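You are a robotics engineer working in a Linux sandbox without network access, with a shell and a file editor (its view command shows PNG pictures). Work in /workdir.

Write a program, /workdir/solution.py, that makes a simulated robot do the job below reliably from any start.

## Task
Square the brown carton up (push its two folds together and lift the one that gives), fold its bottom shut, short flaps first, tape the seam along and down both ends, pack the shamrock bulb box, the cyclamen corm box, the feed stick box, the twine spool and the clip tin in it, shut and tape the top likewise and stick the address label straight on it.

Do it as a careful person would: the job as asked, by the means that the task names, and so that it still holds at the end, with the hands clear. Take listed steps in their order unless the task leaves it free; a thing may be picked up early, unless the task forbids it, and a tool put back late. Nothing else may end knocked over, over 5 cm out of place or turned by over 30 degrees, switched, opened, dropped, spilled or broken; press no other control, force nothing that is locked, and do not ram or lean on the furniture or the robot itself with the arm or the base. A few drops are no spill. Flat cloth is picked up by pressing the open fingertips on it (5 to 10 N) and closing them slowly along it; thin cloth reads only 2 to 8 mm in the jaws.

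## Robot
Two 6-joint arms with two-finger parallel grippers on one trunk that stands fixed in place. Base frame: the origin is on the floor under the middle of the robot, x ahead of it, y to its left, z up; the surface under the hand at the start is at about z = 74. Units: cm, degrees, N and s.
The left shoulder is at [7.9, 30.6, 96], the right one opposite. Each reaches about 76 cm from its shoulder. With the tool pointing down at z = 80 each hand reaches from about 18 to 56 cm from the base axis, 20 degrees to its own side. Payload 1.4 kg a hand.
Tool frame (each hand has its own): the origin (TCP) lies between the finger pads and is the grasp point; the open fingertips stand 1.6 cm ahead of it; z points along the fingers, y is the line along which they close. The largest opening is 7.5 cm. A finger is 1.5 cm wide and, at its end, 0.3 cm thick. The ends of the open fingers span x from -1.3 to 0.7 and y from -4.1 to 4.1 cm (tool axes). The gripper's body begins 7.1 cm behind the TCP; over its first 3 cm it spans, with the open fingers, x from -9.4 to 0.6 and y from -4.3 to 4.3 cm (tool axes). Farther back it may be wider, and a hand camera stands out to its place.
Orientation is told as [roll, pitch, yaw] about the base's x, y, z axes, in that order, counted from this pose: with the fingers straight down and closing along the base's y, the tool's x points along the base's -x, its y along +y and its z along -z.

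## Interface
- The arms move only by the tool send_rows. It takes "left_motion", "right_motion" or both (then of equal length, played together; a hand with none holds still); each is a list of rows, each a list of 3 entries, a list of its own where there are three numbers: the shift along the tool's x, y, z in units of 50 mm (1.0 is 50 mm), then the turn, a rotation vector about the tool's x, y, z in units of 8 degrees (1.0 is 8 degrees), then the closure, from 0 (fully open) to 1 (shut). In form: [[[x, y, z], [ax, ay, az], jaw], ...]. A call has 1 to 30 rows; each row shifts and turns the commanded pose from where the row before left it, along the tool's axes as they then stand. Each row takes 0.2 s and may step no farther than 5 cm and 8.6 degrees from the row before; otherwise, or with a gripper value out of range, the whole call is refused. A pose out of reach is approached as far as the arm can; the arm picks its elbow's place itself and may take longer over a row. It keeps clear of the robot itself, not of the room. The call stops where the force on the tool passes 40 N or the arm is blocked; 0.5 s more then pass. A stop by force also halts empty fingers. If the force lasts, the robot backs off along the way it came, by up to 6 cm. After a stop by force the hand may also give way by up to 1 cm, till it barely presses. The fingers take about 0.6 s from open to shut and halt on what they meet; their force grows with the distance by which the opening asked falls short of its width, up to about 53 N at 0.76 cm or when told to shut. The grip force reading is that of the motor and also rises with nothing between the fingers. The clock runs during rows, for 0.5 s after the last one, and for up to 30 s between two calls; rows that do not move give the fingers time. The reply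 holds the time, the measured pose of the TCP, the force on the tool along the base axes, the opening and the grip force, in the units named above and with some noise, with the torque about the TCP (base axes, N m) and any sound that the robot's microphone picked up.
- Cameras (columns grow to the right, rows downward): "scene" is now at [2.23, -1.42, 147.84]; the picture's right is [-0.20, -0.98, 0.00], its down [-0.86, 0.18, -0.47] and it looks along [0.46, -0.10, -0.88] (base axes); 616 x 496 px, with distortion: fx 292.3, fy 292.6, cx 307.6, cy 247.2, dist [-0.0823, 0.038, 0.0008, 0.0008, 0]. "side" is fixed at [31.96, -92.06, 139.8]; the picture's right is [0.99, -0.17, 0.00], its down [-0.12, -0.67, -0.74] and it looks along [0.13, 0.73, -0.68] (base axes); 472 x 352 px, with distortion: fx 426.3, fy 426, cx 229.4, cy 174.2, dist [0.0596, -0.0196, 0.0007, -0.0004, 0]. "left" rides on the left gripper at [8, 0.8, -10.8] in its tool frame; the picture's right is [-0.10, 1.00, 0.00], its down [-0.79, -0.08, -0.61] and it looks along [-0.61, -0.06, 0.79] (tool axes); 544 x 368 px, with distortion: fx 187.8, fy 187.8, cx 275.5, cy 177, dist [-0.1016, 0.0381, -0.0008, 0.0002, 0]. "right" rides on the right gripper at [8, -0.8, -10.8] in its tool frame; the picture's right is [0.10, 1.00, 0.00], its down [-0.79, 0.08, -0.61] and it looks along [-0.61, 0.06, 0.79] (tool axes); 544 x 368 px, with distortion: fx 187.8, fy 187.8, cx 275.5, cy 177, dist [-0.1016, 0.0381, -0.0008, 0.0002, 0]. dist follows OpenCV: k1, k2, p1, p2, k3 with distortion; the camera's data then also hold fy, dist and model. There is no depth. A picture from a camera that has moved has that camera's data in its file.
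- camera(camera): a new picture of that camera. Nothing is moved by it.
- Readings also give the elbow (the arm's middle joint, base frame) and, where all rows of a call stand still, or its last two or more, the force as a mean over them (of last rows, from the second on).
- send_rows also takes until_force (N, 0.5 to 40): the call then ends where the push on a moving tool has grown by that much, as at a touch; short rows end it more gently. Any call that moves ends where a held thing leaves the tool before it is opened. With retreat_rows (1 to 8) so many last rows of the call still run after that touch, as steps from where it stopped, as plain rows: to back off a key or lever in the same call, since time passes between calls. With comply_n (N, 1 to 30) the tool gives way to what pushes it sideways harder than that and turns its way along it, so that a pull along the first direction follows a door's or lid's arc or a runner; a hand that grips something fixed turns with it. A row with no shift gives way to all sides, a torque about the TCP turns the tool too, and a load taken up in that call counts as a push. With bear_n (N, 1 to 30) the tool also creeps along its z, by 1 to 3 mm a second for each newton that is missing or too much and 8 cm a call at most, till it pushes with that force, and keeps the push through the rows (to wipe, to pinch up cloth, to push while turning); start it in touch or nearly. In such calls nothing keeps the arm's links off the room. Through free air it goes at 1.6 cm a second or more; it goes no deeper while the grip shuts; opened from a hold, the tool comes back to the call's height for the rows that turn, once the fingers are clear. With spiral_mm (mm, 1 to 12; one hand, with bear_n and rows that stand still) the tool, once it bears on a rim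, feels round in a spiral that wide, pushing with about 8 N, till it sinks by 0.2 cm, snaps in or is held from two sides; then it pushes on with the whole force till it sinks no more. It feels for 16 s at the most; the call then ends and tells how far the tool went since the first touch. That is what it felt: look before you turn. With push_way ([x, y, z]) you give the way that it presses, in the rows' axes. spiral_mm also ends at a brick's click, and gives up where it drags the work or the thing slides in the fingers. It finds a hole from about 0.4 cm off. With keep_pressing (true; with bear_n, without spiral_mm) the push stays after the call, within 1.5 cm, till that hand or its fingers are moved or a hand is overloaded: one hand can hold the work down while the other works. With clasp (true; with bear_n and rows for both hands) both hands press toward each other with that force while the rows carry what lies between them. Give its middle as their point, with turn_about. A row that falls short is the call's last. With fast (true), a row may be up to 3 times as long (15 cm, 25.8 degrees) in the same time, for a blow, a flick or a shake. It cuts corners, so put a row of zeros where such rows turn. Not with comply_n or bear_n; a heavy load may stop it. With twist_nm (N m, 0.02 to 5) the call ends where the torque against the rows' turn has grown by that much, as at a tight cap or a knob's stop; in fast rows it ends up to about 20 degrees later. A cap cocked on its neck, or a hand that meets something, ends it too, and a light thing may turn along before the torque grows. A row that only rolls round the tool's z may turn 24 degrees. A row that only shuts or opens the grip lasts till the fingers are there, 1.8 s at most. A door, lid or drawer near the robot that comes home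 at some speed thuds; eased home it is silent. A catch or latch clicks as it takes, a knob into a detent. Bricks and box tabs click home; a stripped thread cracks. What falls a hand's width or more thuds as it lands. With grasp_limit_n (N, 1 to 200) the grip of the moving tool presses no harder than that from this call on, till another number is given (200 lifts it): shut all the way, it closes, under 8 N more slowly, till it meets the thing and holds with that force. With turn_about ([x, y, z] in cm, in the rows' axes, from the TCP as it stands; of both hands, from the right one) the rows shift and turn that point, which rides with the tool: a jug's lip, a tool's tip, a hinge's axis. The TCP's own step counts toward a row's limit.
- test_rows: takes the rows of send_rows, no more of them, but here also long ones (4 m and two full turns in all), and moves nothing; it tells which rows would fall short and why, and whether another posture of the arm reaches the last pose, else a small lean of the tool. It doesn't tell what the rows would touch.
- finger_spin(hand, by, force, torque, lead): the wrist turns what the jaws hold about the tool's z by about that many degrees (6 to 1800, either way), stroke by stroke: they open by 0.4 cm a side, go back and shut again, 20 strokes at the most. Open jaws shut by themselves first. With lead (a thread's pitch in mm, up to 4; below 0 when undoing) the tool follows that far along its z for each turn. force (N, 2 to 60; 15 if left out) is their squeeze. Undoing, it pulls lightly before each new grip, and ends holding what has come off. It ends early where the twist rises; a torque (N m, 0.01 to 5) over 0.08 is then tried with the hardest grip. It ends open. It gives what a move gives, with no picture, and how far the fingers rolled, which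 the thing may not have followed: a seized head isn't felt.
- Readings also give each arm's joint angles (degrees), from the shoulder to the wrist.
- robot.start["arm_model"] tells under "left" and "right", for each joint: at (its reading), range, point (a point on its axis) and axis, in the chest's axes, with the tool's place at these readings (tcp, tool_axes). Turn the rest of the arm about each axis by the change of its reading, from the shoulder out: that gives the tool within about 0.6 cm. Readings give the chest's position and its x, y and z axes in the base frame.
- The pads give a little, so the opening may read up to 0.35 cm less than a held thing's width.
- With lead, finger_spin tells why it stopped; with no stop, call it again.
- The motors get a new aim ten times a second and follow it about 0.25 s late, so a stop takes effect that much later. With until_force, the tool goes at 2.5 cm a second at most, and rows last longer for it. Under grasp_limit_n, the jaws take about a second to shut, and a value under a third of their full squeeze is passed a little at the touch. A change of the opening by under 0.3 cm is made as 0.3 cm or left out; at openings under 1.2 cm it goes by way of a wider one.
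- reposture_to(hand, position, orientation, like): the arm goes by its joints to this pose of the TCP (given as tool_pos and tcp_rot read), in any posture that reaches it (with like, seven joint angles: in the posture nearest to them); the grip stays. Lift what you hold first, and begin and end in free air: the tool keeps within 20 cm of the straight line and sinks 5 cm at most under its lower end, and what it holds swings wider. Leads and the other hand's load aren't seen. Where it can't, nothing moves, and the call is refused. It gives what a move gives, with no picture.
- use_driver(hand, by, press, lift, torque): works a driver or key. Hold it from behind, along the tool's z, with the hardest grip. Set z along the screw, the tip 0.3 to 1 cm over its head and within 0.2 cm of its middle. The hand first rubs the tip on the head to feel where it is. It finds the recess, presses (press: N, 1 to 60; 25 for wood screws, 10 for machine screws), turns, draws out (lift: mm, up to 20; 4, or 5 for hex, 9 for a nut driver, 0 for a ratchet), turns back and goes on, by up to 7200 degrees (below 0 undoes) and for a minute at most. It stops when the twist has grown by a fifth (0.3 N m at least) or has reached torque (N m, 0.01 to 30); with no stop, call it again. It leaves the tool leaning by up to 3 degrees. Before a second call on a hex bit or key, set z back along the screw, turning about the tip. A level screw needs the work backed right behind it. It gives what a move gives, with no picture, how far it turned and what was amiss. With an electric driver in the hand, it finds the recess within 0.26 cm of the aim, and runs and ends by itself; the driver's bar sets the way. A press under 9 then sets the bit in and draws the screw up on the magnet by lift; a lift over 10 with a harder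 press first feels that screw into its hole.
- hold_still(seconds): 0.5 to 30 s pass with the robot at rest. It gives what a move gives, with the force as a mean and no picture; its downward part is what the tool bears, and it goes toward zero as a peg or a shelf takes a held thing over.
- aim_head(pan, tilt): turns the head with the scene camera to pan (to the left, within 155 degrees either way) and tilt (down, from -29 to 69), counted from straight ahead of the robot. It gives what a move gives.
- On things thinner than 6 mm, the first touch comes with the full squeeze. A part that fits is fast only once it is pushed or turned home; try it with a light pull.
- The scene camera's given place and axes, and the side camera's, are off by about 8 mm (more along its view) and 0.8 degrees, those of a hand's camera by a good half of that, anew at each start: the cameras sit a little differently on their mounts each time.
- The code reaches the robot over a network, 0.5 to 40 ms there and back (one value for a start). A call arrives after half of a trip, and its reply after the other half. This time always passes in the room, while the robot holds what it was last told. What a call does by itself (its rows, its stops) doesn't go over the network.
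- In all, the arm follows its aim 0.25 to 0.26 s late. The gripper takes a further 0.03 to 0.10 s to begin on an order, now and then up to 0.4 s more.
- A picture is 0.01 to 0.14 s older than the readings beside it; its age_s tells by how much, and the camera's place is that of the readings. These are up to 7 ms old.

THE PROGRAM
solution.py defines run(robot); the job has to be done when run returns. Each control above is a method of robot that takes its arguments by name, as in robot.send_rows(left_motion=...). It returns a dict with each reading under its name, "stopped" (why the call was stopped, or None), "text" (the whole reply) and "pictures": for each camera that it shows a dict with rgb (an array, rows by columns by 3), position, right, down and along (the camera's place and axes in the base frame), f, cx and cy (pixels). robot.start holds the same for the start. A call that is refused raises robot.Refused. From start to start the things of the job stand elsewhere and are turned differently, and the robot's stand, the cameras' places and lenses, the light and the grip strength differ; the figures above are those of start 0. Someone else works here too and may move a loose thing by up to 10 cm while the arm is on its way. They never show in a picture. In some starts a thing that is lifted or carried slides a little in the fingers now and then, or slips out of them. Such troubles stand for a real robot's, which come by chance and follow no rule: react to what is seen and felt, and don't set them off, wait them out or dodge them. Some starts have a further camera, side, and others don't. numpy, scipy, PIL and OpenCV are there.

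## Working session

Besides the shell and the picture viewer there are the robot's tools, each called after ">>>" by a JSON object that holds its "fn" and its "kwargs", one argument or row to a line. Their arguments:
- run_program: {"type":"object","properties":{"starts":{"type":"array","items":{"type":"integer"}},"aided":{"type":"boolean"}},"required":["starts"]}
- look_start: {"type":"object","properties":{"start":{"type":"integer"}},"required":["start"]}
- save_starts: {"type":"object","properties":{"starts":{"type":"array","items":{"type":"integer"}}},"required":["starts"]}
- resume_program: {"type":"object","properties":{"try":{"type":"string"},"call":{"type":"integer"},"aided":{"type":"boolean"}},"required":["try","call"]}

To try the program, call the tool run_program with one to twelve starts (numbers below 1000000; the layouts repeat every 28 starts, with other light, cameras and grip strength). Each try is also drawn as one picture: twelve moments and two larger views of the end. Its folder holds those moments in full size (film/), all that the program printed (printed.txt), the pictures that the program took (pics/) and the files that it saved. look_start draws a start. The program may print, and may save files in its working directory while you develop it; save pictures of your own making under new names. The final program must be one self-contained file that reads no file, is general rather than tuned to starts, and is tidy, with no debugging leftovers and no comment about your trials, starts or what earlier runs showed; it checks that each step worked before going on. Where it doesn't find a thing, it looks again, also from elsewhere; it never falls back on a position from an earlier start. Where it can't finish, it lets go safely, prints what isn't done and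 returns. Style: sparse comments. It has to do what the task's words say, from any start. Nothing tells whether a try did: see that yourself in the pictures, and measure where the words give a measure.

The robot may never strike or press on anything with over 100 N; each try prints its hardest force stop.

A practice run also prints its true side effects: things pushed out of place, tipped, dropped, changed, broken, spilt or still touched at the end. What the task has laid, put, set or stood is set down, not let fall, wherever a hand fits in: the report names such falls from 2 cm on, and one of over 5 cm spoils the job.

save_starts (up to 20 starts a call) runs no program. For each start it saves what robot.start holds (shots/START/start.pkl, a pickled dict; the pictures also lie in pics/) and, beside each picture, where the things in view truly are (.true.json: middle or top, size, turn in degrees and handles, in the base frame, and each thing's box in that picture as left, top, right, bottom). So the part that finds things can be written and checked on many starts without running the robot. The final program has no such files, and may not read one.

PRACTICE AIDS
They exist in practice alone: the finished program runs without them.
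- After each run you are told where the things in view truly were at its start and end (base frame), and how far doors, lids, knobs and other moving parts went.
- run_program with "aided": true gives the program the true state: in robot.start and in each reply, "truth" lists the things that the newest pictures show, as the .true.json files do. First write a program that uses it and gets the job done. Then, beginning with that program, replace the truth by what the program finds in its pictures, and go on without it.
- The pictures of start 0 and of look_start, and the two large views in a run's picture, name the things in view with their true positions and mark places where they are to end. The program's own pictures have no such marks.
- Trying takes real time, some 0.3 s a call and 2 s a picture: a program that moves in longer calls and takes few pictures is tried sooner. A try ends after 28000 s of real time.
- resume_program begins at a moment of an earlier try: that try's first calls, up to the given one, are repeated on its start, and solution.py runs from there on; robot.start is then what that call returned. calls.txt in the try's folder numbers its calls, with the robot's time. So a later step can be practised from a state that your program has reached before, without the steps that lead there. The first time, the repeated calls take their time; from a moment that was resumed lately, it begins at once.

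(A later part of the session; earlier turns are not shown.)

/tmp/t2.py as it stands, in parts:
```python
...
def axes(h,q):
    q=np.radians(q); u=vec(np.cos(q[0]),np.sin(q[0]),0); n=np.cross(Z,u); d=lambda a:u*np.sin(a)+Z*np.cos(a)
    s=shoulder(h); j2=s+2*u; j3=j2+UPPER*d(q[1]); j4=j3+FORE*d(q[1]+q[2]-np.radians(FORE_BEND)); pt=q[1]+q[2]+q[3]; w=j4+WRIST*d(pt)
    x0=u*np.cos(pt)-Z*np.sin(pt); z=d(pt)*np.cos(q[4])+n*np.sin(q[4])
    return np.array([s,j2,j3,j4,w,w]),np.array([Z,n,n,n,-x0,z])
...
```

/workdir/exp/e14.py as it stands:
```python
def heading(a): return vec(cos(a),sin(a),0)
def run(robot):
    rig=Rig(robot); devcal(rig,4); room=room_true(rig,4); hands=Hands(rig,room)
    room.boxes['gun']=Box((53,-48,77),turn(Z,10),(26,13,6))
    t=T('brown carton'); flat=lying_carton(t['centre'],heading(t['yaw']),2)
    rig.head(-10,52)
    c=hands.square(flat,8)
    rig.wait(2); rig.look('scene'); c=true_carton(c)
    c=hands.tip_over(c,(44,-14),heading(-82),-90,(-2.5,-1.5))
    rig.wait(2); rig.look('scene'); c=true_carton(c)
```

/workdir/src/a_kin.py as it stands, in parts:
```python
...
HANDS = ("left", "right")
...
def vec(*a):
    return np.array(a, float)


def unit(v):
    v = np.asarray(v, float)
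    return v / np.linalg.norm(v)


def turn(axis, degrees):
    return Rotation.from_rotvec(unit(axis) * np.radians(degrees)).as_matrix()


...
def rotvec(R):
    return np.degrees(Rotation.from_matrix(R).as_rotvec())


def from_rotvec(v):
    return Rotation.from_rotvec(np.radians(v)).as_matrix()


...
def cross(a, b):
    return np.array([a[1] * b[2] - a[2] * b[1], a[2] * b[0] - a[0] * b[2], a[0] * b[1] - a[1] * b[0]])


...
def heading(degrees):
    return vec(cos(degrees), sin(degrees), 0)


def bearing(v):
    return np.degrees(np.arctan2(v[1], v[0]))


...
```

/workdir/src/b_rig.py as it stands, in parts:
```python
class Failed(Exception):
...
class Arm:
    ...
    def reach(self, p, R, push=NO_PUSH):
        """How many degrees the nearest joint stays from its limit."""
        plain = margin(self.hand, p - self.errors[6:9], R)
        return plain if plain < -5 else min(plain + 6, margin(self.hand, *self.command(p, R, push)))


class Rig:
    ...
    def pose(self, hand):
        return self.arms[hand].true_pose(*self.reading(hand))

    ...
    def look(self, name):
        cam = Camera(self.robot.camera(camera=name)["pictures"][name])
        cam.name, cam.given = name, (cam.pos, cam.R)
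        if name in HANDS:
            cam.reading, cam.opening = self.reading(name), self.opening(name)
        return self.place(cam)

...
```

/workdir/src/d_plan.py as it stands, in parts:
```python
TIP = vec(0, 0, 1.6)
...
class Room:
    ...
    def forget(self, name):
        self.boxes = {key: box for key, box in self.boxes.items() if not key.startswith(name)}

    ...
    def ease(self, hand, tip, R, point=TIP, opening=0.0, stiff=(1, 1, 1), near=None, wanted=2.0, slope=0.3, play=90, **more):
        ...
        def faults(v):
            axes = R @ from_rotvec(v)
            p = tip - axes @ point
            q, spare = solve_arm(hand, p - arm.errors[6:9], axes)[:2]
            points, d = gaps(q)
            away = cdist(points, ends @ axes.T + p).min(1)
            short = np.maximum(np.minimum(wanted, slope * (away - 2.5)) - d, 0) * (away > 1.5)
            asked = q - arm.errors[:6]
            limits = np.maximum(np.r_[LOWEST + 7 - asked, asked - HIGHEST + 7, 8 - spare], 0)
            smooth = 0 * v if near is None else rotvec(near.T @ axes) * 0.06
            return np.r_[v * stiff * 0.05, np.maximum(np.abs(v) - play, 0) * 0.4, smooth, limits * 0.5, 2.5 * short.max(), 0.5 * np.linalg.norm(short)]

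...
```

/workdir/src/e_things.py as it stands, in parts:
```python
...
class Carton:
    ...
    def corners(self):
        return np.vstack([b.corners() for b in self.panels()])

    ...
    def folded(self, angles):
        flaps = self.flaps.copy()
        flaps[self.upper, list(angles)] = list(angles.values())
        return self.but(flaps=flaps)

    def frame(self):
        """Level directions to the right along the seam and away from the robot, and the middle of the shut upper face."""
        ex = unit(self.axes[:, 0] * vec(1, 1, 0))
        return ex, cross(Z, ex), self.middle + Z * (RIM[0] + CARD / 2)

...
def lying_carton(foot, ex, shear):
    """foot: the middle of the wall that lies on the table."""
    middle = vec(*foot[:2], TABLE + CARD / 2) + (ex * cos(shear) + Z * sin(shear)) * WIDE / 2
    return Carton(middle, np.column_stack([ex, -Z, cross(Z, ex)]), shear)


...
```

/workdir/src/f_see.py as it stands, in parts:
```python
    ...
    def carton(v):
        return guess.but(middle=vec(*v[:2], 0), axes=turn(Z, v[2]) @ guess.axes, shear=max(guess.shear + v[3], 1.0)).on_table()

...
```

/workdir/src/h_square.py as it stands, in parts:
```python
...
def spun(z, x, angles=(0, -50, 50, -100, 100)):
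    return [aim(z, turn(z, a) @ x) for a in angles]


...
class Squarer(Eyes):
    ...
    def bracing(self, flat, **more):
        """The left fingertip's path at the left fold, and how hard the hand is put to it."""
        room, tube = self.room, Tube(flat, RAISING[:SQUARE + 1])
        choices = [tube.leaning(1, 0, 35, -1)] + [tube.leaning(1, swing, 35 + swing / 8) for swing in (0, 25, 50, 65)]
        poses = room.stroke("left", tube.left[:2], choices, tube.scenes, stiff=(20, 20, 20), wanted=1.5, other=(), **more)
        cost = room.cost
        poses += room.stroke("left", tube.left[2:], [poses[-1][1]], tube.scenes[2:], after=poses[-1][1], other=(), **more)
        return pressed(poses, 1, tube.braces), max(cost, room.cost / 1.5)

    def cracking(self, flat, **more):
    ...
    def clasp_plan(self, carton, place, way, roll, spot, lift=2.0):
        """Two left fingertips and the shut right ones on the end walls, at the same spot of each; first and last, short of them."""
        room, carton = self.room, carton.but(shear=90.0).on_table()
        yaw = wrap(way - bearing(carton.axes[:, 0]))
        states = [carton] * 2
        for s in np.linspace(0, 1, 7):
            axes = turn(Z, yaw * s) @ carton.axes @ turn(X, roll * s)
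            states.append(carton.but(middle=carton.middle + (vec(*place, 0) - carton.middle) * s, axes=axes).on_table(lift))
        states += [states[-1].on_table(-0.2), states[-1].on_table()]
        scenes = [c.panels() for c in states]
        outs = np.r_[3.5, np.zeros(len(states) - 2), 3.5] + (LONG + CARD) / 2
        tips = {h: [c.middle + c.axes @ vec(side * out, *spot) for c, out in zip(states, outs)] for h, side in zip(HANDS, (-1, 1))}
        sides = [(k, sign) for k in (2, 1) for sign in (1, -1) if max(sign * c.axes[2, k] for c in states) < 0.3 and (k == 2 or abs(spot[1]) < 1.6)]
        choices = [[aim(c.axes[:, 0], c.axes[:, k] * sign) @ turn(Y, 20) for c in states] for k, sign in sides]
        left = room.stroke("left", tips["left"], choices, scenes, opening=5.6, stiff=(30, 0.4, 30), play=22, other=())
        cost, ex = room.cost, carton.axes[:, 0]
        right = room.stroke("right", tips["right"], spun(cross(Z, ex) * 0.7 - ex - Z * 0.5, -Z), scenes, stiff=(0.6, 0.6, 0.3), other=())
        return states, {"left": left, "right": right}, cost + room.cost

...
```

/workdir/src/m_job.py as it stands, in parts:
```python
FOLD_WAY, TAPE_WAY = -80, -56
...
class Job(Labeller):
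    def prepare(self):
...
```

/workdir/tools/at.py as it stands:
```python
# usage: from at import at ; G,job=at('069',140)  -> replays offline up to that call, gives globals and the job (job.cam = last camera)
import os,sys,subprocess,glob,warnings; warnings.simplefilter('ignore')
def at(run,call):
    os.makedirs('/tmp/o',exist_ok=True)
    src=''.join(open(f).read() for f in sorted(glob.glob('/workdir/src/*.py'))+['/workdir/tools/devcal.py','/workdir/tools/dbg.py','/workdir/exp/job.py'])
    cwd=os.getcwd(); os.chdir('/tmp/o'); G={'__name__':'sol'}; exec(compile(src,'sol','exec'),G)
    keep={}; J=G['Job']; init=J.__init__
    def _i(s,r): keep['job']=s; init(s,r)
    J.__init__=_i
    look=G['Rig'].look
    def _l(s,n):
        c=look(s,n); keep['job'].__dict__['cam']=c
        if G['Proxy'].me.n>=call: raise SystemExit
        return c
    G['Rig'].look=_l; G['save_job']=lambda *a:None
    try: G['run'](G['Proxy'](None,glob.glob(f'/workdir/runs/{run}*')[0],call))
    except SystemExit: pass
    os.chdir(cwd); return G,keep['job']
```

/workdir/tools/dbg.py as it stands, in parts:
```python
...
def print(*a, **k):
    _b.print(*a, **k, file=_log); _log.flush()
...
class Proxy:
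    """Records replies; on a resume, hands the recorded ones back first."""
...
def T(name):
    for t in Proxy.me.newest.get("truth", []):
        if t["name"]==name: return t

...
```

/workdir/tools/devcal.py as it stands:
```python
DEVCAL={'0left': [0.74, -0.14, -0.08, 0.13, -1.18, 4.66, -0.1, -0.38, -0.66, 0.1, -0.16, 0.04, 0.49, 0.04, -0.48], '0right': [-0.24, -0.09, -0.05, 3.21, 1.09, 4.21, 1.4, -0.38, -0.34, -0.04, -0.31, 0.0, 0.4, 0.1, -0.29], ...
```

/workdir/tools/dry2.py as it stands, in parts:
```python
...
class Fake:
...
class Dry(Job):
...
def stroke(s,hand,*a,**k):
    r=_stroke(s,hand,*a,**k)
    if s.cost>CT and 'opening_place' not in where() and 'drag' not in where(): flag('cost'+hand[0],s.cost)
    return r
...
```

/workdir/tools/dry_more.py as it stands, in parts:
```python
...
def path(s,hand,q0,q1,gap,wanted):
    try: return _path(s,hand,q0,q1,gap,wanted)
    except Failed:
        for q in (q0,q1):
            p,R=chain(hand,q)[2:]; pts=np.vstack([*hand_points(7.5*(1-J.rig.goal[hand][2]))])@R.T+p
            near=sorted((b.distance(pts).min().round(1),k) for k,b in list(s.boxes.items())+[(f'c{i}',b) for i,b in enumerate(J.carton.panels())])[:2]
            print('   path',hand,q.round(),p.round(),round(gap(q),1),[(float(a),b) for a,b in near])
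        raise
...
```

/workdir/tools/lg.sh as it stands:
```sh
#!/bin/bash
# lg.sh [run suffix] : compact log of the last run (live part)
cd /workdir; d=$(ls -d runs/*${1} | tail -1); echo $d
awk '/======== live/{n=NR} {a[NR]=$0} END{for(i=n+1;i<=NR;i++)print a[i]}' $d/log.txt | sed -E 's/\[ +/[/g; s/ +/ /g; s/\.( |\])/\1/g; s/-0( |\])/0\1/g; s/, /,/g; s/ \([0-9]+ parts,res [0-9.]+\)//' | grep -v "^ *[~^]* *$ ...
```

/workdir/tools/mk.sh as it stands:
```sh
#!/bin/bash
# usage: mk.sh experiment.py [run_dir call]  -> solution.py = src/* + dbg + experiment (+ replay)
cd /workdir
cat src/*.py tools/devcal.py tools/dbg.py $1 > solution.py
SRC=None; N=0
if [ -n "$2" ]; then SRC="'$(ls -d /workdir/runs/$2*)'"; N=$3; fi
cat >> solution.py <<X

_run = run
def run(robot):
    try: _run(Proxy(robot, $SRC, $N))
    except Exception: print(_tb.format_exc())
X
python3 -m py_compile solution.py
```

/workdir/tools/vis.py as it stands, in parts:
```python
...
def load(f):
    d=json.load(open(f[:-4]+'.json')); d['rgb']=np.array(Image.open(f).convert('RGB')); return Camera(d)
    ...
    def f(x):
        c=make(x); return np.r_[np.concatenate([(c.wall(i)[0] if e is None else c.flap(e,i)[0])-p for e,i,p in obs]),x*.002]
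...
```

```bash
cd /workdir && cat > /tmp/a.py <<'X'
import sys; sys.path.insert(0,'/workdir/tools')
from at import at
G,job=at('081',191); globals().update({k:v for k,v in G.items() if k not in('print','__name__')})
print(job.pack_spot, job.spot)
up=np.sign((job.carton.axes @ turn(X, 90))[2, 1])
st,poses,cost=job.clasp_plan(job.carton,job.pack_spot,TAPE_WAY-6,90,(2.7*up,0))
print(cost,up)
for i,c in enumerate(st):
    s=f"{c.middle.round(1)}"
    for h,sg in zip(HANDS,(1,-1)):
        p,R=poses[h][i]; n=R.T@c.axes[:,0]*sg
        s+=f" | {h[0]} p{p.round(1)} n{n.round(2)} ang {np.degrees(np.arccos(n[2])):.0f} m{job.rig.arms[h].reach(p,R,(c.axes[:,0]*sg*8,TIP)):.0f}"
    print(s)
X
python3 /tmp/a.py; grep -n "def tip_over" -A28 exp/e25.py old/src7/*.py exp/e14.py | cut -c1-200 | head -10; cat exp/e25.py | cut -c1-200
```

```text
[ 41. -17.] [ 43.5 -17. ]
1.9447629433453713 -1.0
[ 45.1 -16.4  87.7] | l p[37.9 -0.5 87.8] n[-0.64 -0.02  0.77] ang 40 m11 | r p[ 56.3 -28.8  88.5] n[0.82 0.24 0.51] ang 59 m9
[ 45.1 -16.4  87.7] | l p[39.9 -3.3 87.7] n[-0.61 -0.01  0.79] ang 38 m11 | r p[ 54.3 -26.1  88.5] n[0.78 0.27 0.57] ang 55 m15
[ 45.1 -16.4  89.7] | l p[39.9 -3.3 89.7] n[-0.59 -0.01  0.8 ] ang 36 m12 | r p[ 54.3 -26.1  90.5] n[0.77 0.28 0.58] ang 55 m9
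[ 44.4 -16.5  91.5] | l p[39.3 -3.3 92.4] n[-0.51 -0.    0.86] ang 31 m31 | r p[ 53.3 -26.5  92.9] n[0.75 0.31 0.59] ang 54 m10
[ 43.7 -16.6  92.3] | l p[38.6 -3.5 94. ] n[-0.48 -0.    0.88] ang 28 m37 | r p[ 52.2 -27.   94.3] n[0.72 0.34 0.61] ang 53 m10
[ 43.  -16.7  91.9] | l p[37.7 -3.8 94.4] n[-0.45 -0.    0.89] ang 27 m44 | r p[ 50.9 -27.5  94.5] n[0.69 0.36 0.63] ang 51 m10
[ 42.4 -16.8  90.5] | l p[36.7 -4.1 93.4] n[-0.42 -0.    0.91] ang 25 m48 | r p[ 49.5 -28.1  93.5] n[0.66 0.37 0.65] ang 49 m10
[ 41.7 -16.9  88.1] | l p[35.7 -4.4 91.3] n[-0.41 -0.    0.91] ang 24 m43 | r p[ 48.  -28.7  91.3] n[0.63 0.38 0.68] ang 47 m10
[ 41.  -17.   84.8] | l p[34.5 -4.8 88.2] n[-0.4  -0.    0.92] ang 24 m37 | r p[ 46.5 -29.3  88.2] n[0.58 0.39 0.71] ang 45 m10
[ 41.  -17.   82.6] | l p[34.5 -4.8 86. ] n[-0.39 -0.    0.92] ang 23 m34 | r p[ 46.5 -29.4  86. ] n[0.57 0.4  0.72] ang 44 m10
[ 41.  -17.   82.8] | l p[32.9 -1.7 86.2] n[-0.39  0.    0.92] ang 23 m28 | r p[ 48.1 -32.4  86.2] n[0.59 0.45 0.67] ang 48 m9
def heading(a): return vec(cos(a),sin(a),0)
def run(robot):
    rig,room,d=restore(robot); c=d['c']; H=Taper(rig,room); H.carton=c
    G=turn(Z,-112); gun=(vec(43,-48,76.9)-G@CARRY_GRIP[0]*vec(1,1,0),G)
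    H.lay_gun(gun,WORK_GRIP); truth(rig,'gun'); rig.look('scene'); c=true_carton(c)
    up=np.sign((c.axes@turn(X,ROLL))[2,1])
    c=H.tip_over(c,(44,-18),heading(-78),ROLL,(up*2.7,0))
    rig.look('scene'); c=true_carton(c)
    c=H.tip_over(c,(41,-18),heading(-80),ROLL,(up*2.7,2.3))
    rig.look('scene'); c=true_carton(c); checkpoint(rig,room,c=c)
ROLL=90
```

```bash
cd /workdir && cp exp/job.py exp/x2.py && cat >> exp/x2.py <<'X'
_m=Squarer.must
def _must(self,paths,**o):
    if o.get('spin')==4 and len(paths)==2 and Proxy.me.n>=193:
        for k in range(len(paths['left'])):
            _m(self,{h:paths[h][k:k+1] for h in HANDS},**o)
            W={w:np.array(T('brown carton'+w)['centre']) for w in ('',' back wall',' left wall',' right wall') if T('brown carton'+w)}
            try:
                m=(W['']+W[' back wall'])/2; a=unit(m-W[' left wall']); b=unit(W[' back wall']-m); A=np.array([a,b,cross(a,b)])
                print('   mid',m.round(1),'a',a.round(2),'b',b.round(2),*[f"{h} {(A@(p+R@TIP-m)).round(1)} n{(R.T@a).round(2)}" for h in HANDS for p,R in [self.rig.pose(h)]])
            except Exception as e: print(W)
        raise Failed('end')
    return _m(self,paths,**o)
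Squarer.must=_must
X
tools/mk.sh exp/x2.py 081 193
```

```text
(no output)
```

>>> {"fn": "resume_program", "kwargs": {
  "try": "081_start4",
  "call": 193,
  "aided": true
}}

```text
start 4: the program ran to its end; ended at 531 s after 7 calls; force stops 0; side effects: parcel back bottom is still touched; picture: runs/082_start4/film.png
truly, at the start (base frame, cm): brown carton middle [49.5, -6.5, 74.2], turned -90.0 degrees; shamrock bulb box middle [50.2, 33.1, 76.0], turned 86.0 degrees; brown carton inside top [45.0, -6.5, 82.8], turned -90.0 degrees; cyclamen corm box middle [58.4, 27.0, 76.0], turned 121.0 degrees; feed stick box middle [41.2, 25.3, 75.2], turned 130.0 degrees; twine spool middle [69.4, 27.5, 75.9], turned 145.0 degrees; clip tin middle [39.6, 13.8, 75.5], turned -174.0 degrees; address label middle [59.0, 14.0, 81.5], turned -90.0 degrees; brown carton front bottom flap middle [40.1, -6.5, 74.2], turned to 0.0 degrees (shut 90.0, open 0.0); brown carton left bottom flap middle [40.5, -3.0, 74.9], turned to 0.0 degrees (shut 90.0, open 0.0); brown carton back bottom flap middle [40.1, -23.5, 75.2], turned to 0.0 degrees (shut 90.0, open 0.0); brown carton left wall middle [49.5, -3.0, 74.9], turned to 2.0 degrees (shut 90.0, open 0.0); brown carton right bottom flap middle [40.5, -27.0, 74.5], turned to -0.0 degrees (shut 90.0, open 0.0); brown carton back wall middle [49.5, -23.5, 75.2], turned to 178.0 degrees (shut 90.0, open 0.0); spider plantlet middle [49.9, 73.3, 79.8], turned 90.0 degrees; brown carton right wall middle [49.5, -27.0, 74.5], turned to 2.0 degrees (shut 90.0, open 0.0)
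truly, at the end (base frame, cm): brown carton middle [27.0, -22.7, 73.1], turned -90.0 degrees; shamrock bulb box middle [50.2, 33.1, 76.0], turned 86.0 degrees; brown carton inside top [19.5, -22.7, 79.4], turned -90.0 degrees; cyclamen corm box middle [58.4, 27.0, 76.0], turned 121.0 degrees; feed stick box middle [41.2, 25.3, 75.2], turned 130.0 degrees; twine spool middle [69.4, 27.5, 75.9], turned 145.0 degrees; clip tin middle [33.7, 18.6, 75.5], turned 6.0 degrees; address label middle [59.0, 14.0, 81.5], turned -90.0 degrees; brown carton left top flap middle [31.9, -10.7, 84.7], turned to 1.1 degrees (shut 90.0, open 0.0); brown carton front top flap middle [35.6, -22.7, 76.9], turned to 0.7 degrees (shut 90.0, open 0.0); brown carton left wall middle [23.6, -10.6, 81.1], turned to 89.4 degrees (shut 90.0, open 0.0); brown carton right top flap middle [31.9, -34.9, 84.7], turned to -0.0 degrees (shut 90.0, open 0.0); brown carton back top flap middle [28.9, -22.8, 92.7], turned to 1.3 degrees (shut 90.0, open 0.0); brown carton left bottom flap middle [19.3, -14.9, 79.2], turned to 90.0 degrees (shut 90.0, open 0.0); brown carton back wall middle [20.2, -22.8, 89.1], turned to 90.6 degrees (shut 90.0, open 0.0); brown carton right wall middle [23.6, -35.0, 81.1], turned to 89.4 degrees (shut 90.0, open 0.0)
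truly, parts that move: brown carton front bottom flap turns from 90 (shut) to 0 (open) degrees: 0 at the start, 0 to 90.2 on the way, 90.2 at the end; brown carton left bottom flap turns from 90 (shut) to 0 (open) degrees: 0 at the start, 0 to 90 on the way, 90 at the end; brown carton back bottom flap turns from 90 (shut) to 0 (open) degrees: 0 at the start, -1.3 to 90.3 on the way, 90.2 at the end; brown carton left wall turns from 90 (shut) to 0 (open) degrees: 2 at the start, 2 to 89.4 on the way, 89.4 at the end; brown carton right bottom flap turns from 90 (shut) to 0 (open) degrees: -0 at the start, -0 to 90 on the way, 90 at the end; brown carton back wall turns from 90 (shut) to 0 (open) degrees: 178 at the start, 90.6 to 178 on the way, 90.6 at the end; brown carton right wall turns from 90 (shut) to 0 (open) degrees: 2 at the start, 2 to 89.4 on the way, 89.4 at the end; brown carton right top flap turns from 90 (shut) to 0 (open) degrees: -0 at the start, -0 to -0 on the way, -0 at the end
```

```bash
cd /workdir && W=200 tools/lg.sh | sed -n '1,/Traceback/p' | sed 's/_must<.*| l/l/'
```

```text
runs/082_start4
#193 519s carry<turn_over | l p[39.7 -3 87.9] e[-0.2 0.3 0.1] a1 F[-6 8 1] o5.63 | r p[54.5 -26.3 88.7] e[0.1 -0.2 0.2] a0 F[4 -7 0] o0.0
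#194 523s carry<turn_over | l p[39.8 -3 88.9] e[-0.1 0.3 -0.8] a1 F[-3 6 -3] o5.63 | r p[54.4 -26.3 90.5] e[0.1 -0.2 0 ] a1 F[6 -7 -2] o0.0
 mid [45.2 -16 88.2] a [0.58 -0.82 -0.03] b [0.82 0.57 -0.02] left [-12.4 2.1 0.3] n[-0.58 0.01 0.82] right [12.8 2.7 1.9] n[-0.75 -0.32 -0.58]
#195 524s carry<turn_over | l p[39.2 -3 91.8] e[-0.1 0.3 -0.7] a1 F[-2 8 -2] o5.63 | r p[53.5 -26.7 92.6] e[0.1 -0.2 -0.3] a1 F[7 -8 0] o0.0
 mid [44.5 -16 90.3] a [0.56 -0.83 -0.03] b [0.82 0.53 0.22] left [-12.4 2.1 0.4] n[-0.49 0.01 0.87] right [12.9 3 1.4] n[-0.73 -0.35 -0.59]
#196 526s carry<turn_over | l p[38.4 -3.2 93.3] e[-0.2 0.3 -0.7] a1 F[-2 5 -3] o5.63 | r p[52.3 -27.1 93.8] e[0.1 -0.1 -0.5] a1 F[11 -10 0] o0.0
 mid [43.6 -16 91 ] a [0.54 -0.84 -0.05] b [0.76 0.45 0.47] left [-12.3 2.2 0.4] n[-0.44 0 0.9 ] right [12.9 3.6 1.3] n[-0.7 -0.39 -0.6 ]
#197 527s carry<turn_over | l p[38.3 -3.9 94.7] e[0.6 -0.2 0.4] a2 F[0 1 -1] o5.63 | r p[50.1 -26.2 94.5] e[-0.8 1.3 0 ] a4 F[3 -3 0] o0.0
 mid [29.8 -21 83.8] a [0.36 -0.93 0.09] b [-0.36 -0.06 0.93] left [-10.5 5.4 -17.1] n[-0.34 -0.19 0.92] right [11.7 2 -20 ] n[-0.52 -0.29 -0.81]
#198 528s carry<turn_over | l p[38.2 -5.2 95.9] e[1.5 -1.1 2.5] a7 F[2 0 0] o5.63 | r p[48.1 -25.8 94.1] e[-1.4 2.3 0.6] a8 F[-3 3 0] o0.0
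 mid [23.8 -22.8 81.2] a [0.01 -1 0.01] b [-0.4 -0.01 0.92] left [-15.9 7 -19.7] n[-0.09 -0.42 0.91] right [1.9 1.5 -27.4] n[-0.17 -0.36 -0.92]
#199 530s carry<turn_over | l p[37 -5.8 94.3] e[1.4 -1.3 3 ] a7 F[1 -1 2] o5.63 | r p[46.7 -26.4 92.5] e[-1.4 2.3 1.2] a7 F[-1 1 0] o0.0
 mid [23.7 -22.8 81.2] a [0.01 -1 0 ] b [-0.39 -0.01 0.92] left [-15.5 6 -18 ] n[-0.17 -0.44 0.88] right [2.4 0.9 -25.6] n[-0.15 -0.36 -0.92]
#200 531s carry<turn_over | l p[35.5 -6.7 92.3] e[1 -1.9 4.1] a9 F[1 0 0] o5.63 | r p[45.2 -27.2 89.5] e[-1.3 2.2 1.3] a7 F[1 -1 0] o0.0
 mid [23.6 -22.8 81.1] a [0 -1 0] b [-0.39 -0.01 0.92] left [-14.7 4.9 -15.8] n[-0.25 -0.45 0.86] right [2.9 -1.3 -23.1] n[-0.12 -0.35 -0.93]
Traceback (most recent call last):
```

```bash
cd /workdir && python3 - <<'X'
s=open('exp/x2.py').read()
s=s.replace("""        for k in range(len(paths['left'])):
            _m(self,{h:paths[h][k:k+1] for h in HANDS},**o)
""","""        def mix(a,b,s): return (a[0]+(b[0]-a[0])*s,a[1]@from_rotvec(rotvec(a[1].T@b[1])*s),b[2],(a[3][0]+(b[3][0]-a[3][0])*s,TIP))
        for k in (0,1,2,2.2,2.4,2.6,2.8,3):
            _m(self,{h:[mix(paths[h][int(k)],paths[h][int(k)+1],k%1)] for h in HANDS},**o)
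            if k>=2: self.rig.look('side')
""")
open('exp/x2.py','w').write(s)
X
tools/mk.sh exp/x2.py 082 196
```

```text
(no output)
```

>>> {"fn": "resume_program", "kwargs": {
  "try": "082_start4",
  "call": 196,
  "aided": true
}}

```text
start 4: the program ran to its end; ended at 533 s after 11 calls; force stops 0; side effects: parcel back bottom is still touched; picture: runs/083_start4/film.png
truly, at the start (base frame, cm): brown carton middle [49.5, -6.5, 74.2], turned -90.0 degrees; shamrock bulb box middle [50.2, 33.1, 76.0], turned 86.0 degrees; brown carton inside top [45.0, -6.5, 82.8], turned -90.0 degrees; cyclamen corm box middle [58.4, 27.0, 76.0], turned 121.0 degrees; feed stick box middle [41.2, 25.3, 75.2], turned 130.0 degrees; twine spool middle [69.4, 27.5, 75.9], turned 145.0 degrees; clip tin middle [39.6, 13.8, 75.5], turned -174.0 degrees; address label middle [59.0, 14.0, 81.5], turned -90.0 degrees; brown carton front bottom flap middle [40.1, -6.5, 74.2], turned to 0.0 degrees (shut 90.0, open 0.0); brown carton left bottom flap middle [40.5, -3.0, 74.9], turned to 0.0 degrees (shut 90.0, open 0.0); brown carton back bottom flap middle [40.1, -23.5, 75.2], turned to 0.0 degrees (shut 90.0, open 0.0); brown carton left wall middle [49.5, -3.0, 74.9], turned to 2.0 degrees (shut 90.0, open 0.0); brown carton right bottom flap middle [40.5, -27.0, 74.5], turned to -0.0 degrees (shut 90.0, open 0.0); brown carton back wall middle [49.5, -23.5, 75.2], turned to 178.0 degrees (shut 90.0, open 0.0); spider plantlet middle [49.9, 73.3, 79.8], turned 90.0 degrees; brown carton right wall middle [49.5, -27.0, 74.5], turned to 2.0 degrees (shut 90.0, open 0.0)
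truly, at the end (base frame, cm): brown carton middle [29.0, -22.5, 74.0], turned -80.0 degrees; shamrock bulb box middle [50.2, 33.1, 76.0], turned 86.0 degrees; brown carton inside top [21.5, -23.4, 80.2], turned -80.0 degrees; cyclamen corm box middle [58.4, 27.0, 76.0], turned 121.0 degrees; feed stick box middle [41.2, 25.3, 75.2], turned 130.0 degrees; twine spool middle [69.4, 27.5, 75.9], turned 145.0 degrees; clip tin middle [33.7, 18.6, 75.5], turned 6.0 degrees; address label middle [59.0, 14.0, 81.5], turned -90.0 degrees; brown carton left top flap middle [31.6, -9.1, 84.6], turned to 1.2 degrees (shut 90.0, open 0.0); brown carton right top flap middle [35.8, -32.9, 86.4], turned to -0.0 degrees (shut 90.0, open 0.0); brown carton back top flap middle [30.6, -20.9, 93.5], turned to 1.3 degrees (shut 90.0, open 0.0); brown carton front top flap middle [37.4, -20.8, 77.7], turned to 0.6 degrees (shut 90.0, open 0.0); brown carton left wall middle [23.5, -10.7, 81.0], turned to 89.4 degrees (shut 90.0, open 0.0); brown carton back wall middle [22.1, -22.7, 89.9], turned to 90.6 degrees (shut 90.0, open 0.0); brown carton right wall middle [27.7, -34.6, 82.9], turned to 89.4 degrees (shut 90.0, open 0.0); brown carton back bottom flap middle [19.3, -23.6, 84.0], turned to 90.2 degrees (shut 90.0, open 0.0)
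truly, parts that move: brown carton front bottom flap turns from 90 (shut) to 0 (open) degrees: 0 at the start, 0 to 0 on the way, 0 at the end; brown carton left bottom flap turns from 90 (shut) to 0 (open) degrees: 0 at the start, 0 to 90 on the way, 89.9 at the end; brown carton back bottom flap turns from 90 (shut) to 0 (open) degrees: 0 at the start, 0 to 90.3 on the way, 90.2 at the end; brown carton left wall turns from 90 (shut) to 0 (open) degrees: 2 at the start, 2 to 89.4 on the way, 89.4 at the end; brown carton right bottom flap turns from 90 (shut) to 0 (open) degrees: -0 at the start, -0 to 90 on the way, 90 at the end; brown carton back wall turns from 90 (shut) to 0 (open) degrees: 178 at the start, 90.6 to 178 on the way, 90.6 at the end; brown carton right wall turns from 90 (shut) to 0 (open) degrees: 2 at the start, 2 to 89.4 on the way, 89.4 at the end; brown carton left top flap turns from 90 (shut) to 0 (open) degrees: 0 at the start, 0 to 1.7 on the way, 1.2 at the end
```

```bash
cd /workdir && W=200 tools/lg.sh | sed -n '1,/Traceback/p' | sed 's/_must<.*| l/l/' | tail -14; python3 tools/zoom.py side 43,-16,88 26 6 3 330
```

```text
runs/083_start4
#196 526s carry<turn_over | l p[38.4 -3.2 93.3] e[-0.2 0.3 -0.7] a1 F[-2 5 -3] o5.63 | r p[52.3 -27.1 93.8] e[0.1 -0.1 -0.5] a1 F[11 -10 0] o0.0
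 mid [43.6 -16 91 ] a [0.54 -0.84 -0.05] b [0.76 0.45 0.47] left [-12.3 2.2 0.4] n[-0.45 0.01 0.89] right [12.9 3.6 1.3] n[-0.7 -0.39 -0.6 ]
#198 529s carry<turn_over | l p[38.2 -3.3 93.4] e[-0.2 0.3 -0.7] a1 F[-1 6 -1] o5.63 | r p[52.1 -27.2 93.9] e[0.2 -0.1 -0.4] a1 F[6 -7 -2] o0.0
 mid [43.6 -16 90.9] a [0.54 -0.84 -0.04] b [0.74 0.43 0.52] left [-12.3 2.2 0.4] n[-0.44 0 0.9 ] right [12.9 3.5 1.3] n[-0.69 -0.39 -0.6 ]
#200 530s carry<turn_over | l p[38.1 -3.3 93.4] e[-0.1 0.3 -0.7] a1 F[-3 7 -2] o5.63 | r p[51.8 -27.5 93.9] e[0.1 -0.2 -0.5] a1 F[11 -10 0] o0.0
 mid [43.4 -16.1 90.8] a [0.53 -0.85 -0.05] b [0.72 0.41 0.56] left [-12.4 2.3 0.3] n[-0.43 0.01 0.9 ] right [12.9 3.5 1.3] n[-0.69 -0.41 -0.6 ]
#202 531s carry<turn_over | l p[38 -3.3 93.9] e[0 0.3 -0.3] a0 F[-4 6 -1] o5.63 | r p[51.6 -27.5 93.9] e[0.1 -0.1 -0.5] a1 F[6 -7 0] o0.0
 mid [43 -16.5 90.2] a [0.55 -0.83 0 ] b [0.66 0.43 0.62] left [-12.3 3.8 1.1] n[-0.47 0 0.88] right [12.9 3.7 1.1] n[-0.7 -0.36 -0.61]
#204 532s carry<turn_over | l p[37.9 -3.6 94.2] e[0 0.1 -0.1] a0 F[4 -1 -2] o5.63 | r p[51.2 -27.5 94.3] e[0.1 -0.1 -0.2] a0 F[3 -4 -1] o0.0
 mid [36.4 -19.8 87.2] a [0.47 -0.88 0 ] b [0.34 0.17 0.92] left [-12.2 9.2 -5.4] n[-0.4 -0.04 0.92] right [12.7 10 -7.1] n[-0.64 -0.38 -0.67]
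#206 533s carry<turn_over | l p[39.2 -4.4 95.9] e[1.4 -0.6 1.5] a6 F[5 -1 -2] o5.63 | r p[49.5 -25.2 95.1] e[-1.4 2.3 0.6] a7 F[1 0 0] o0.0
 mid [25.6 -22.6 82 ] a [0.17 -0.98 0.08] b [-0.4 -0.01 0.92] left [-13 6.6 -21 ] n[-0.17 -0.31 0.93] right [6.2 1.9 -26.5] n[-0.33 -0.28 -0.9 ]
Traceback (most recent call last):
```

View /workdir/v/a.png

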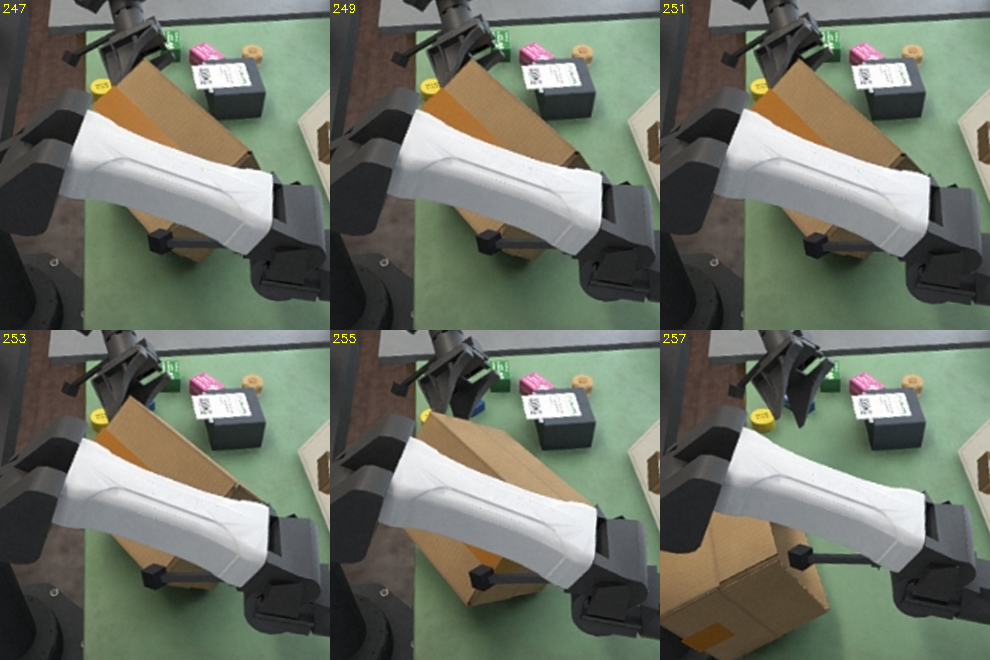

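```bash
cd /workdir && cat tools/dry2.py | cut -c1-220; cat tools/dryall.sh; cat tools/layouts.py | head -30 | cut -c1-200
```

```text
"""Kinematic dry run of the whole job with ideal perception: dry2.py layouts [-v] [upto step]"""
import sys,time,traceback
exec(open('/workdir/tools/vis.py').read())
TB=pickle.load(open('/workdir/tools/tables.pkl','rb'))
GUNS={1:(53.9,-45,-4),2:(61,-69,-14),9:(50,-55,7),13:(50,-69,10),20:(47,-73,29),23:(49,-53,29),4:(50,-49,10),5:(50,-49,10),14:(50,-49,10)}
import os
if os.path.exists('/workdir/tools/guns.txt'): GUNS.update({int(l.split()[0]):tuple(map(float,l.split()[1:4])) for l in open('/workdir/tools/guns.txt')})
V='-v' in sys.argv
class Fake:
    def __init__(s,start): s.start=dict(start); s.at={}; s.rows=0; s.calls=0
    def send_rows(s,**k):
        r=dict(J.rig.last); r.update(stopped=None,text=''); s.calls+=1
        for h in HANDS:
            if h+'_motion' in k:
                p,R=s.at.get(h) or J.rig.cmd[h]; p=p.copy()
                for d,w,j in k[h+'_motion']:
                    p=p+R@np.array(d)*5; R=R@from_rotvec(np.array(w)*8)
                s.at[h]=(p,R); r[h+'_tool_pos']=p; r[h+'_tcp_rot']=to_rpy(R); r[h+'_opening']=max(7.5*(1-j),J.width if j==1 else 0); n=len(k[h+'_motion'])
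        s.rows+=n; return r
    def hold_still(s,seconds): return J.rig.last
    def aim_head(s,pan,tilt): return J.rig.last
def where():
    return '/'.join([f.name for f in traceback.extract_stack() if f.filename=='<string>' and f.name not in ('must','follow','travel','stroke','approach','roll','<genexpr>','<listcomp>','play')][-2:])
def flag(kind,v):
    k=(STEP,where(),kind); FL[k]=max(FL.get(k,0),v)
class Dry(Job):
    width=0
    def survey(s):
        L=layout(N); tb=TB[N][0].copy(); tb[1]={12:30,27:35}.get(N,tb[1]); s.table=tb=np.round(tb/5)*5; fl=true_flat(N); s.carton=lying_carton(fl,heading(fl[2]),2)
        po=poster_box(TB[N][1] if N in (1,2,9,13,20,23) else vec(tb[0]+43,tb[1]-60,0))
        s.room.boxes={"table":table_box(*tb,8),"poster":Box(po.middle+po.axes[:,0],po.axes,po.half*2+(3,2,2))}
        t=L['address label']; s.feeder=vec(*t['centre'][:2],t['yaw']+90); s.room.boxes.update(feeder_boxes(s.feeder,7.5))
        g=vec(*fl[:2],0)+heading(fl[2])*43+heading(fl[2]+90)*5
        s.gun=vec(*GUNS.get(N,(min(g[0],60),g[1],np.clip(fl[2]+100,-15,29)))); s.room.boxes.update(gun_boxes(s.gun))
        for k in ITEMS: s.note(Item(k,L[k]['centre'],L[k]['yaw'],ITEMS[k][1]))
        s.rest(*HANDS,poses=ASIDE)
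    def seek(s,name,*a): s.width=ITEMS[name][1][1] if name in ITEMS else 2.3
    def see_gun(s,*a): return True
    def see_carton(s,*g,**k): s.carton=g[0] if g else s.carton; return s.carton
    def relay(s,item,*a):
        Job.relay(s,item,*a); NOTE.append(f"{item.name[:2]}>{s.items[item.name].middle[0]:.0f},{s.items[item.name].middle[1]:.0f}")
exec(open('/workdir/tools/dry_more.py').read())
Rig.look=lambda s,n:None
_stroke=Room.stroke
def stroke(s,hand,*a,**k):
    r=_stroke(s,hand,*a,**k)
    if s.cost>CT and 'opening_place' not in where() and 'drag' not in where(): flag('cost'+hand[0],s.cost)
    return r
Room.stroke=stroke; CT=12
_play=Rig.play
def play(s,tracks,options):
    for h,t in tracks.items():
        for p,R,j,push in t[::2]+t[-1:]:
            c=s.arms[h].command(p,R,push); r=reachable(h,*c,push[1]); e=np.linalg.norm(rotvec(c[1].T@r[1]))+5*np.linalg.norm(c[0]+c[1]@push[1]-r[0]-r[1]@push[1])
            if e>4: flag('reach'+h[0],e)
            pts=np.vstack([*hand_points(round(max(7.5*(1-j),0),1)),J.room.held[h]])@R.T+p
            for k,b in J.room.boxes.items():
                d=b.distance(pts).min()
                if d<0.1 and k!='table' and not (k.startswith('gun') and 'gun' in where()) and not (k.startswith('feeder l') and 'label' in where()) and not (k.startswith('item') and (where().endswith('drag') or np.linal
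    return _play(s,tracks,options)
Rig.play=play
upto=int(sys.argv[2]) if len(sys.argv)>2 and sys.argv[2].isdigit() else 99
for N in eval(sys.argv[1]):
    fake=Fake(pickle.load(open(f'/workdir/shots/{N}/start.pkl','rb'))); J=Dry(fake); FL={}; NOTE=[]; t0=time.time(); err=''
    try:
        for STEP,(name,f) in enumerate(J.steps()[:upto]): f(); NOTE+=['|'] if STEP==1 else []
    except Exception as e: err=f'FAIL {STEP} {e} '+'/'.join(f.name for f in traceback.extract_tb(e.__traceback__)[1:]) if isinstance(e,Failed) else traceback.format_exc()
    print(f"{N}: y{J.spot[1]:.0f},{J.pack_spot[1]:.0f} {' '.join(NOTE)} {time.time()-t0:.0f}s",err)
    if FL: print('    ','; '.join(f"{k[0]}:{k[1].split('/')[-1]} {k[2]} {v:.{1 if v<5 else 0}f}" for k,v in FL.items()),flush=True)
#!/bin/bash
cd /workdir; export OMP_NUM_THREADS=1 OPENBLAS_NUM_THREADS=1
L=${2:-"[n for n in range(28) if n not in (5,14)]"}
python3 tools/dry2.py "$L[::2]" $1 > /tmp/d0.txt 2>&1 & python3 tools/dry2.py "$L[1::2]" $1 > /tmp/d1.txt 2>&1; wait; cat /tmp/d0.txt /tmp/d1.txt
import json,glob,numpy as np
def layout(n):
    d={}
    for f in sorted(glob.glob(f'/workdir/shots/{n}/pics/*.true.json')):
        j=json.load(open(f))
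        for t in (j if isinstance(j,list) else j.get('things',j)):
            d.setdefault(t['name'],t)
    return d
```

```bash
cd /workdir && cat tools/dry_more.py | cut -c1-200; cat > /tmp/p.py <<'X'
import sys; sys.argv=['x','[]']
exec(open('/workdir/tools/dry2.py').read())
for N in range(28):
    fake=Fake(pickle.load(open(f'/workdir/shots/{N}/start.pkl','rb'))); J=Dry(fake); FL={}; NOTE=[]; STEP=0
    J.prepare(); f=J.room.boxes['feeder']; po=J.room.boxes['poster']
    print(N,'tab',J.table,'spot',J.spot,'pack',J.pack_spot,'feeder',f.middle[:2].round(),round(J.feeder[2]),'park',J.parking.round(), 'poster',po.corners()[:,0].min().round())
X
python3 /tmp/p.py | sed 's/\. / /g;s/\.\]/]/g;s/  */ /g'
```

```text
import warnings; warnings.simplefilter('ignore')
_path=Room.path
def path(s,hand,q0,q1,gap,wanted):
    try: return _path(s,hand,q0,q1,gap,wanted)
    except Failed:
        for q in (q0,q1):
            p,R=chain(hand,q)[2:]; pts=np.vstack([*hand_points(7.5*(1-J.rig.goal[hand][2]))])@R.T+p
            near=sorted((b.distance(pts).min().round(1),k) for k,b in list(s.boxes.items())+[(f'c{i}',b) for i,b in enumerate(J.carton.panels())])[:2]
            print('   path',hand,q.round(),p.round(),round(gap(q),1),[(float(a),b) for a,b in near])
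        raise
Room.path=path

def slide(s,there): NOTE.append(f"slide{(there.middle-s.carton.middle)[:2].round()}{bearing(there.axes[:,0])-bearing(s.carton.axes[:,0]):.0f}"); Job.slide(s,there)
Dry.slide=slide

def drag(s,item):
    r=Job.drag(s,item); NOTE.append(f"drag-{item.name[:2]}{(s.items[item.name].middle-item.middle)[:2].round()}" if r else f"nodrag-{item.name[:2]}"); return r
Dry.drag=drag

def DBG(*a): NOTE.append(str(np.round(a,1)))

_cp=Job.clasp_plan
def cp(s,*a):
    r=_cp(s,*a)
    if r[2]>12 and V:
        for p,R in r[1]['left']: print(p.round(1),R[:,2],solve_arm('left',p,R)[0].round(),s.room.gap('left',p,R,5.6,other=()).round(1))
    return r
Dry.clasp_plan=cp
def _ot(s,flat,left,right,hover):
    s.must({"left":[left],"right":[(right[0][0]+flat.axes[:,0]*3,)]+right[1:]}); s.must({"right":[(right[3][0]+flat.axes[:,0]*4,right[3][1],1,NO_PUSH)]}); NOTE.append(f"[r{to_rpy(right[0][1])[2]:.0f} 
Dry.crack=_ot
0 tab [30 25] spot [ 43.5 -26 ] pack [ 41 -26] feeder [66 -6] -11 park [ 46 -69 -112] poster 72.0
1 tab [25 45] spot [ 43.5 -17 ] pack [ 41 -17] feeder [57 19] 23 park [ 52 -59 -100] poster 68.0
2 tab [35 30] spot [ 46 -20] pack [ 42 -20] feeder [70 -4] -23 park [ 51 -63 -106] poster 74.0
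3 tab [35 35] spot [ 46 -19] pack [ 42 -19] feeder [68 4] 5 park [ 52 -63 -100] poster 77.0
4 tab [30 45] spot [ 43.5 -17 ] pack [ 41 -17] feeder [62 14] 0 park [ 52 -59 -100] poster 72.0
5 tab [30 45] spot [ 43.5 -17 ] pack [ 41 -17] feeder [62 14] 0 park [ 52 -59 -100] poster 72.0
6 tab [25 25] spot [ 43.5 -28 ] pack [ 41 -28] feeder [61 -3] 5 park [ 46 -71 -112] poster 67.0
7 tab [35 35] spot [ 46 -19] pack [ 42 -19] feeder [67 4] 0 park [ 52 -63 -100] poster 77.0
8 tab [30 40] spot [ 43.5 -17 ] pack [ 41 -17] feeder [63 8] -5 park [ 52 -59 -100] poster 72.0
9 tab [25 35] spot [ 43.5 -17 ] pack [ 41 -22] feeder [56 9] -8 park [ 47 -67 -106] poster 59.0
10 tab [25 30] spot [ 43.5 -26 ] pack [ 41 -32] feeder [57 -1] 6 park [ 41 -74 -118] poster 67.0
11 tab [30 35] spot [ 43.5 -17 ] pack [ 41 -24] feeder [56 8] 6 park [ 51 -65 -106] poster 72.0
12 tab [35 30] spot [ 46 -20] pack [ 42 -20] feeder [65 5] 3 park [ 51 -63 -106] poster 77.0
13 tab [30 25] spot [ 43.5 -31 ] pack [ 41 -31] feeder [62 -6] 0 park [ 41 -74 -118] poster 74.0
14 tab [30 45] spot [ 43.5 -17 ] pack [ 41 -17] feeder [62 14] 0 park [ 52 -59 -100] poster 72.0
15 tab [30 40] spot [ 43.5 -17 ] pack [ 41 -17] feeder [61 9] 0 park [ 52 -59 -100] poster 72.0
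16 tab [25 35] spot [ 43.5 -21 ] pack [ 41 -27] feeder [57 4] 0 park [ 46 -69 -112] poster 67.0
17 tab [25 30] spot [ 43.5 -26 ] pack [ 41 -26] feeder [58 -1] -2 park [ 46 -69 -112] poster 67.0
18 tab [35 40] spot [ 46 -18] pack [ 42 -18] feeder [65 6] 9 park [ 52 -63 -100] poster 77.0
19 tab [30 40] spot [ 43.5 -17 ] pack [ 41 -17] feeder [67 7] -4 park [ 52 -59 -100] poster 72.0
20 tab [25 25] spot [ 43.5 -32 ] pack [ 41 -37] feeder [58 -7] -4 park [ 41 -74 -118] poster 67.0
21 tab [30 35] spot [ 43.5 -17 ] pack [ 41 -17] feeder [64 6] -7 park [ 52 -59 -100] poster 72.0
22 tab [25 30] spot [ 43.5 -26 ] pack [ 41 -32] feeder [57 -1] 0 park [ 41 -74 -118] poster 67.0
23 tab [25 45] spot [ 43.5 -17 ] pack [ 41 -17] feeder [59 12] -15 park [ 52 -59 -100] poster 69.0
24 tab [20 35] spot [ 43.5 -24 ] pack [ 41 -29] feeder [55 2] -22 park [ 46 -71 -112] poster 62.0
25 tab [30 35] spot [ 43.5 -20 ] pack [ 41 -20] feeder [58 5] -11 park [ 52 -63 -100] poster 72.0
26 tab [25 40] spot [ 43.5 -17 ] pack [ 41 -22] feeder [57 9] 0 park [ 52 -63 -100] poster 67.0
27 tab [35 35] spot [ 46 -20] pack [ 42 -20] feeder [63 4] -2 park [ 51 -63 -106] poster 77.0
```

```bash
cd /workdir && mkdir -p old/src9 && cp src/*.py old/src9/ && python3 - <<'X'
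def sub(f,a,b,n=1):
    s=open(f).read(); assert s.count(a)>=1,(f,a); open(f,'w').write(s.replace(a,b) if n==0 else s.replace(a,b,n))
sub('src/d_plan.py','np.maximum(np.abs(v) - play, 0) * 0.4','max(np.hypot(*v[:2]) - play, 0) * 0.5')
sub('src/h_square.py','@ turn(Y, 20) for c','@ turn(Y, 15) for c')
sub('src/h_square.py','play=22, other=())','play=22 if roll else 35, other=())')
sub('src/h_square.py','''        cost, ex = room.cost, carton.axes[:, 0]
        right = room.stroke("right", tips["right"], spun(cross(Z, ex) * 0.7 - ex - Z * 0.5, -Z), scenes, stiff=(0.6, 0.6, 0.3), other=())
''','''        cost = room.cost
        choices = list(zip(*(spun(-c.frame()[0], -Z) for c in states)))
        right = room.stroke("right", tips["right"], choices, scenes, stiff=(0.4, 0.4, 0.3), play=33 if roll else 90, other=())
''')
X
cat > /tmp/p.py <<'X'
import sys; LS=eval(sys.argv[1]); sys.argv=['x','[]']
exec(open('/workdir/tools/dry2.py').read())
def ev(c,place,roll,spot):
    st,po,cost=Job.clasp_plan(J,c,place,bearing(c.axes[:,0]),roll,spot)
    an=[max(np.degrees(np.arccos(abs(R[:,2]@s.axes[:,0]))) for (p,R),s in list(zip(po[h],st))[1:-1]) for h in HANDS]
    return st[-1],f"{cost:4.1f}({an[0]:.0f},{an[1]:.0f})"
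for N in LS:
    fake=Fake(pickle.load(open(f'/workdir/shots/{N}/start.pkl','rb'))); J=Dry(fake); FL={}; NOTE=[]; STEP=0
    J.prepare(); J.room.forget('item'); fr=J.table[0]
    for way,dy in ((-88,0),(-96,0),(-92,-6)):
        y=J.pack_spot[1]+dy; x=max(43,fr+17)
        c=lying_carton(vec(x,y,0),heading(way),90)
        c,a=ev(c,(x,y),-90,(-2.5,-1.5))
        c=c.folded({0:90,1:90,2:90,3:90})
        up=np.sign((c.axes @ turn(X, 90))[2, 1]); x2=max(41,fr+11)
        c,b=ev(c,(x2,y),90,(2.7*up,0))
        up=np.sign((c.axes @ turn(X, 90))[2, 1])
        c,d=ev(c,(max(41,fr+9),y),90,(2.7*up,2.3))
        print(N if dy==0 and way==-88 else '',f'f{fr:.0f} y{y:.0f}' if way==-88 else '',a,b,d,end=' | ')
    print(flush=True)
X
export OMP_NUM_THREADS=1 OPENBLAS_NUM_THREADS=1; (python3 /tmp/p.py "[4,0,2,6,12,13]" > /tmp/d0.txt & python3 /tmp/p.py "[1,10,11,20,24,27]" > /tmp/d1.txt; wait); cat /tmp/d0.txt /tmp/d1.txt
```

```text
4 f30 y-17  0.4(15,28)  0.4(9,30)  0.6(19,29) |    4.5(20,22)  0.5(6,22)  0.4(19,21) |    0.4(15,31)  0.5(10,33)  0.4(19,28) | 
0 f30 y-26  0.8(15,34)  1.7(10,35)  0.6(19,34) |    0.4(15,31)  0.9(15,33)  0.4(19,28) |    3.1(15,38)  3.6(15,38)  2.8(19,38) | 
2 f35 y-20  0.4(15,30)  0.9(10,31)  0.5(19,33) |    0.4(10,29)  0.8(15,25)  0.4(19,25) |    0.4(10,32)  0.6(15,33)  0.5(19,32) | 
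6 f25 y-28  3.0(15,38)  3.2(14,37)  4.0(19,36) |    0.5(15,33)  0.8(22,32)  4.2(19,31) |    8.9(15,41)  7.9(13,41)  6.4(19,40) | 
12 f35 y-20  0.4(15,30)  1.8(22,31)  2.1(19,33) |    0.4(19,29)  0.8(23,25)  7.1(19,25) |    0.5(15,32)  0.5(8,33)  1.6(19,32) | 
13 f30 y-31  5.9(15,40)  7.7(15,40)  6.8(19,39) |    0.7(15,34)  0.9(24,35)  3.3(19,34) |   13.3(18,43) 16.8(6,45) 12.2(19,42) | 
1 f25 y-17  0.4(15,33)  0.4(9,27)  0.8(19,27) |    2.9(12,22)  0.4(5,22)  4.8(19,21) |    0.4(15,32)  0.4(10,31)  0.5(19,30) | 
10 f25 y-32 10.5(15,42)  9.2(16,42)  7.3(19,40) |    3.3(10,38)  1.6(12,36)  1.9(19,35) |   20.7(15,45) 18.7(9,45) 16.3(19,43) | 
11 f30 y-24  1.0(7,32)  0.6(12,33)  1.2(19,32) |    0.5(31,29)  0.6(6,32)  1.2(19,28) |    1.3(10,35)  1.5(11,36)  1.5(19,36) | 
20 f25 y-37 27.5(15,47) 24.7(13,46) 20.8(19,45) |    9.5(19,42)  8.6(23,41)  7.7(19,40) |   42.8(15,50) 39.0(13,50) 34.6(19,48) | 
24 f20 y-29  4.7(15,39)  5.5(14,38)  3.0(19,37) |    0.6(30,34)  0.6(11,33)  1.5(19,32) |   11.4(15,42) 10.1(12,42)  8.1(19,41) | 
27 f35 y-20  0.4(15,30)  1.8(23,31)  7.3(19,33) |    0.5(19,29)  0.8(23,25)  8.7(19,25) |    0.5(19,32)  0.5(8,33)  1.9(19,32) | 
```

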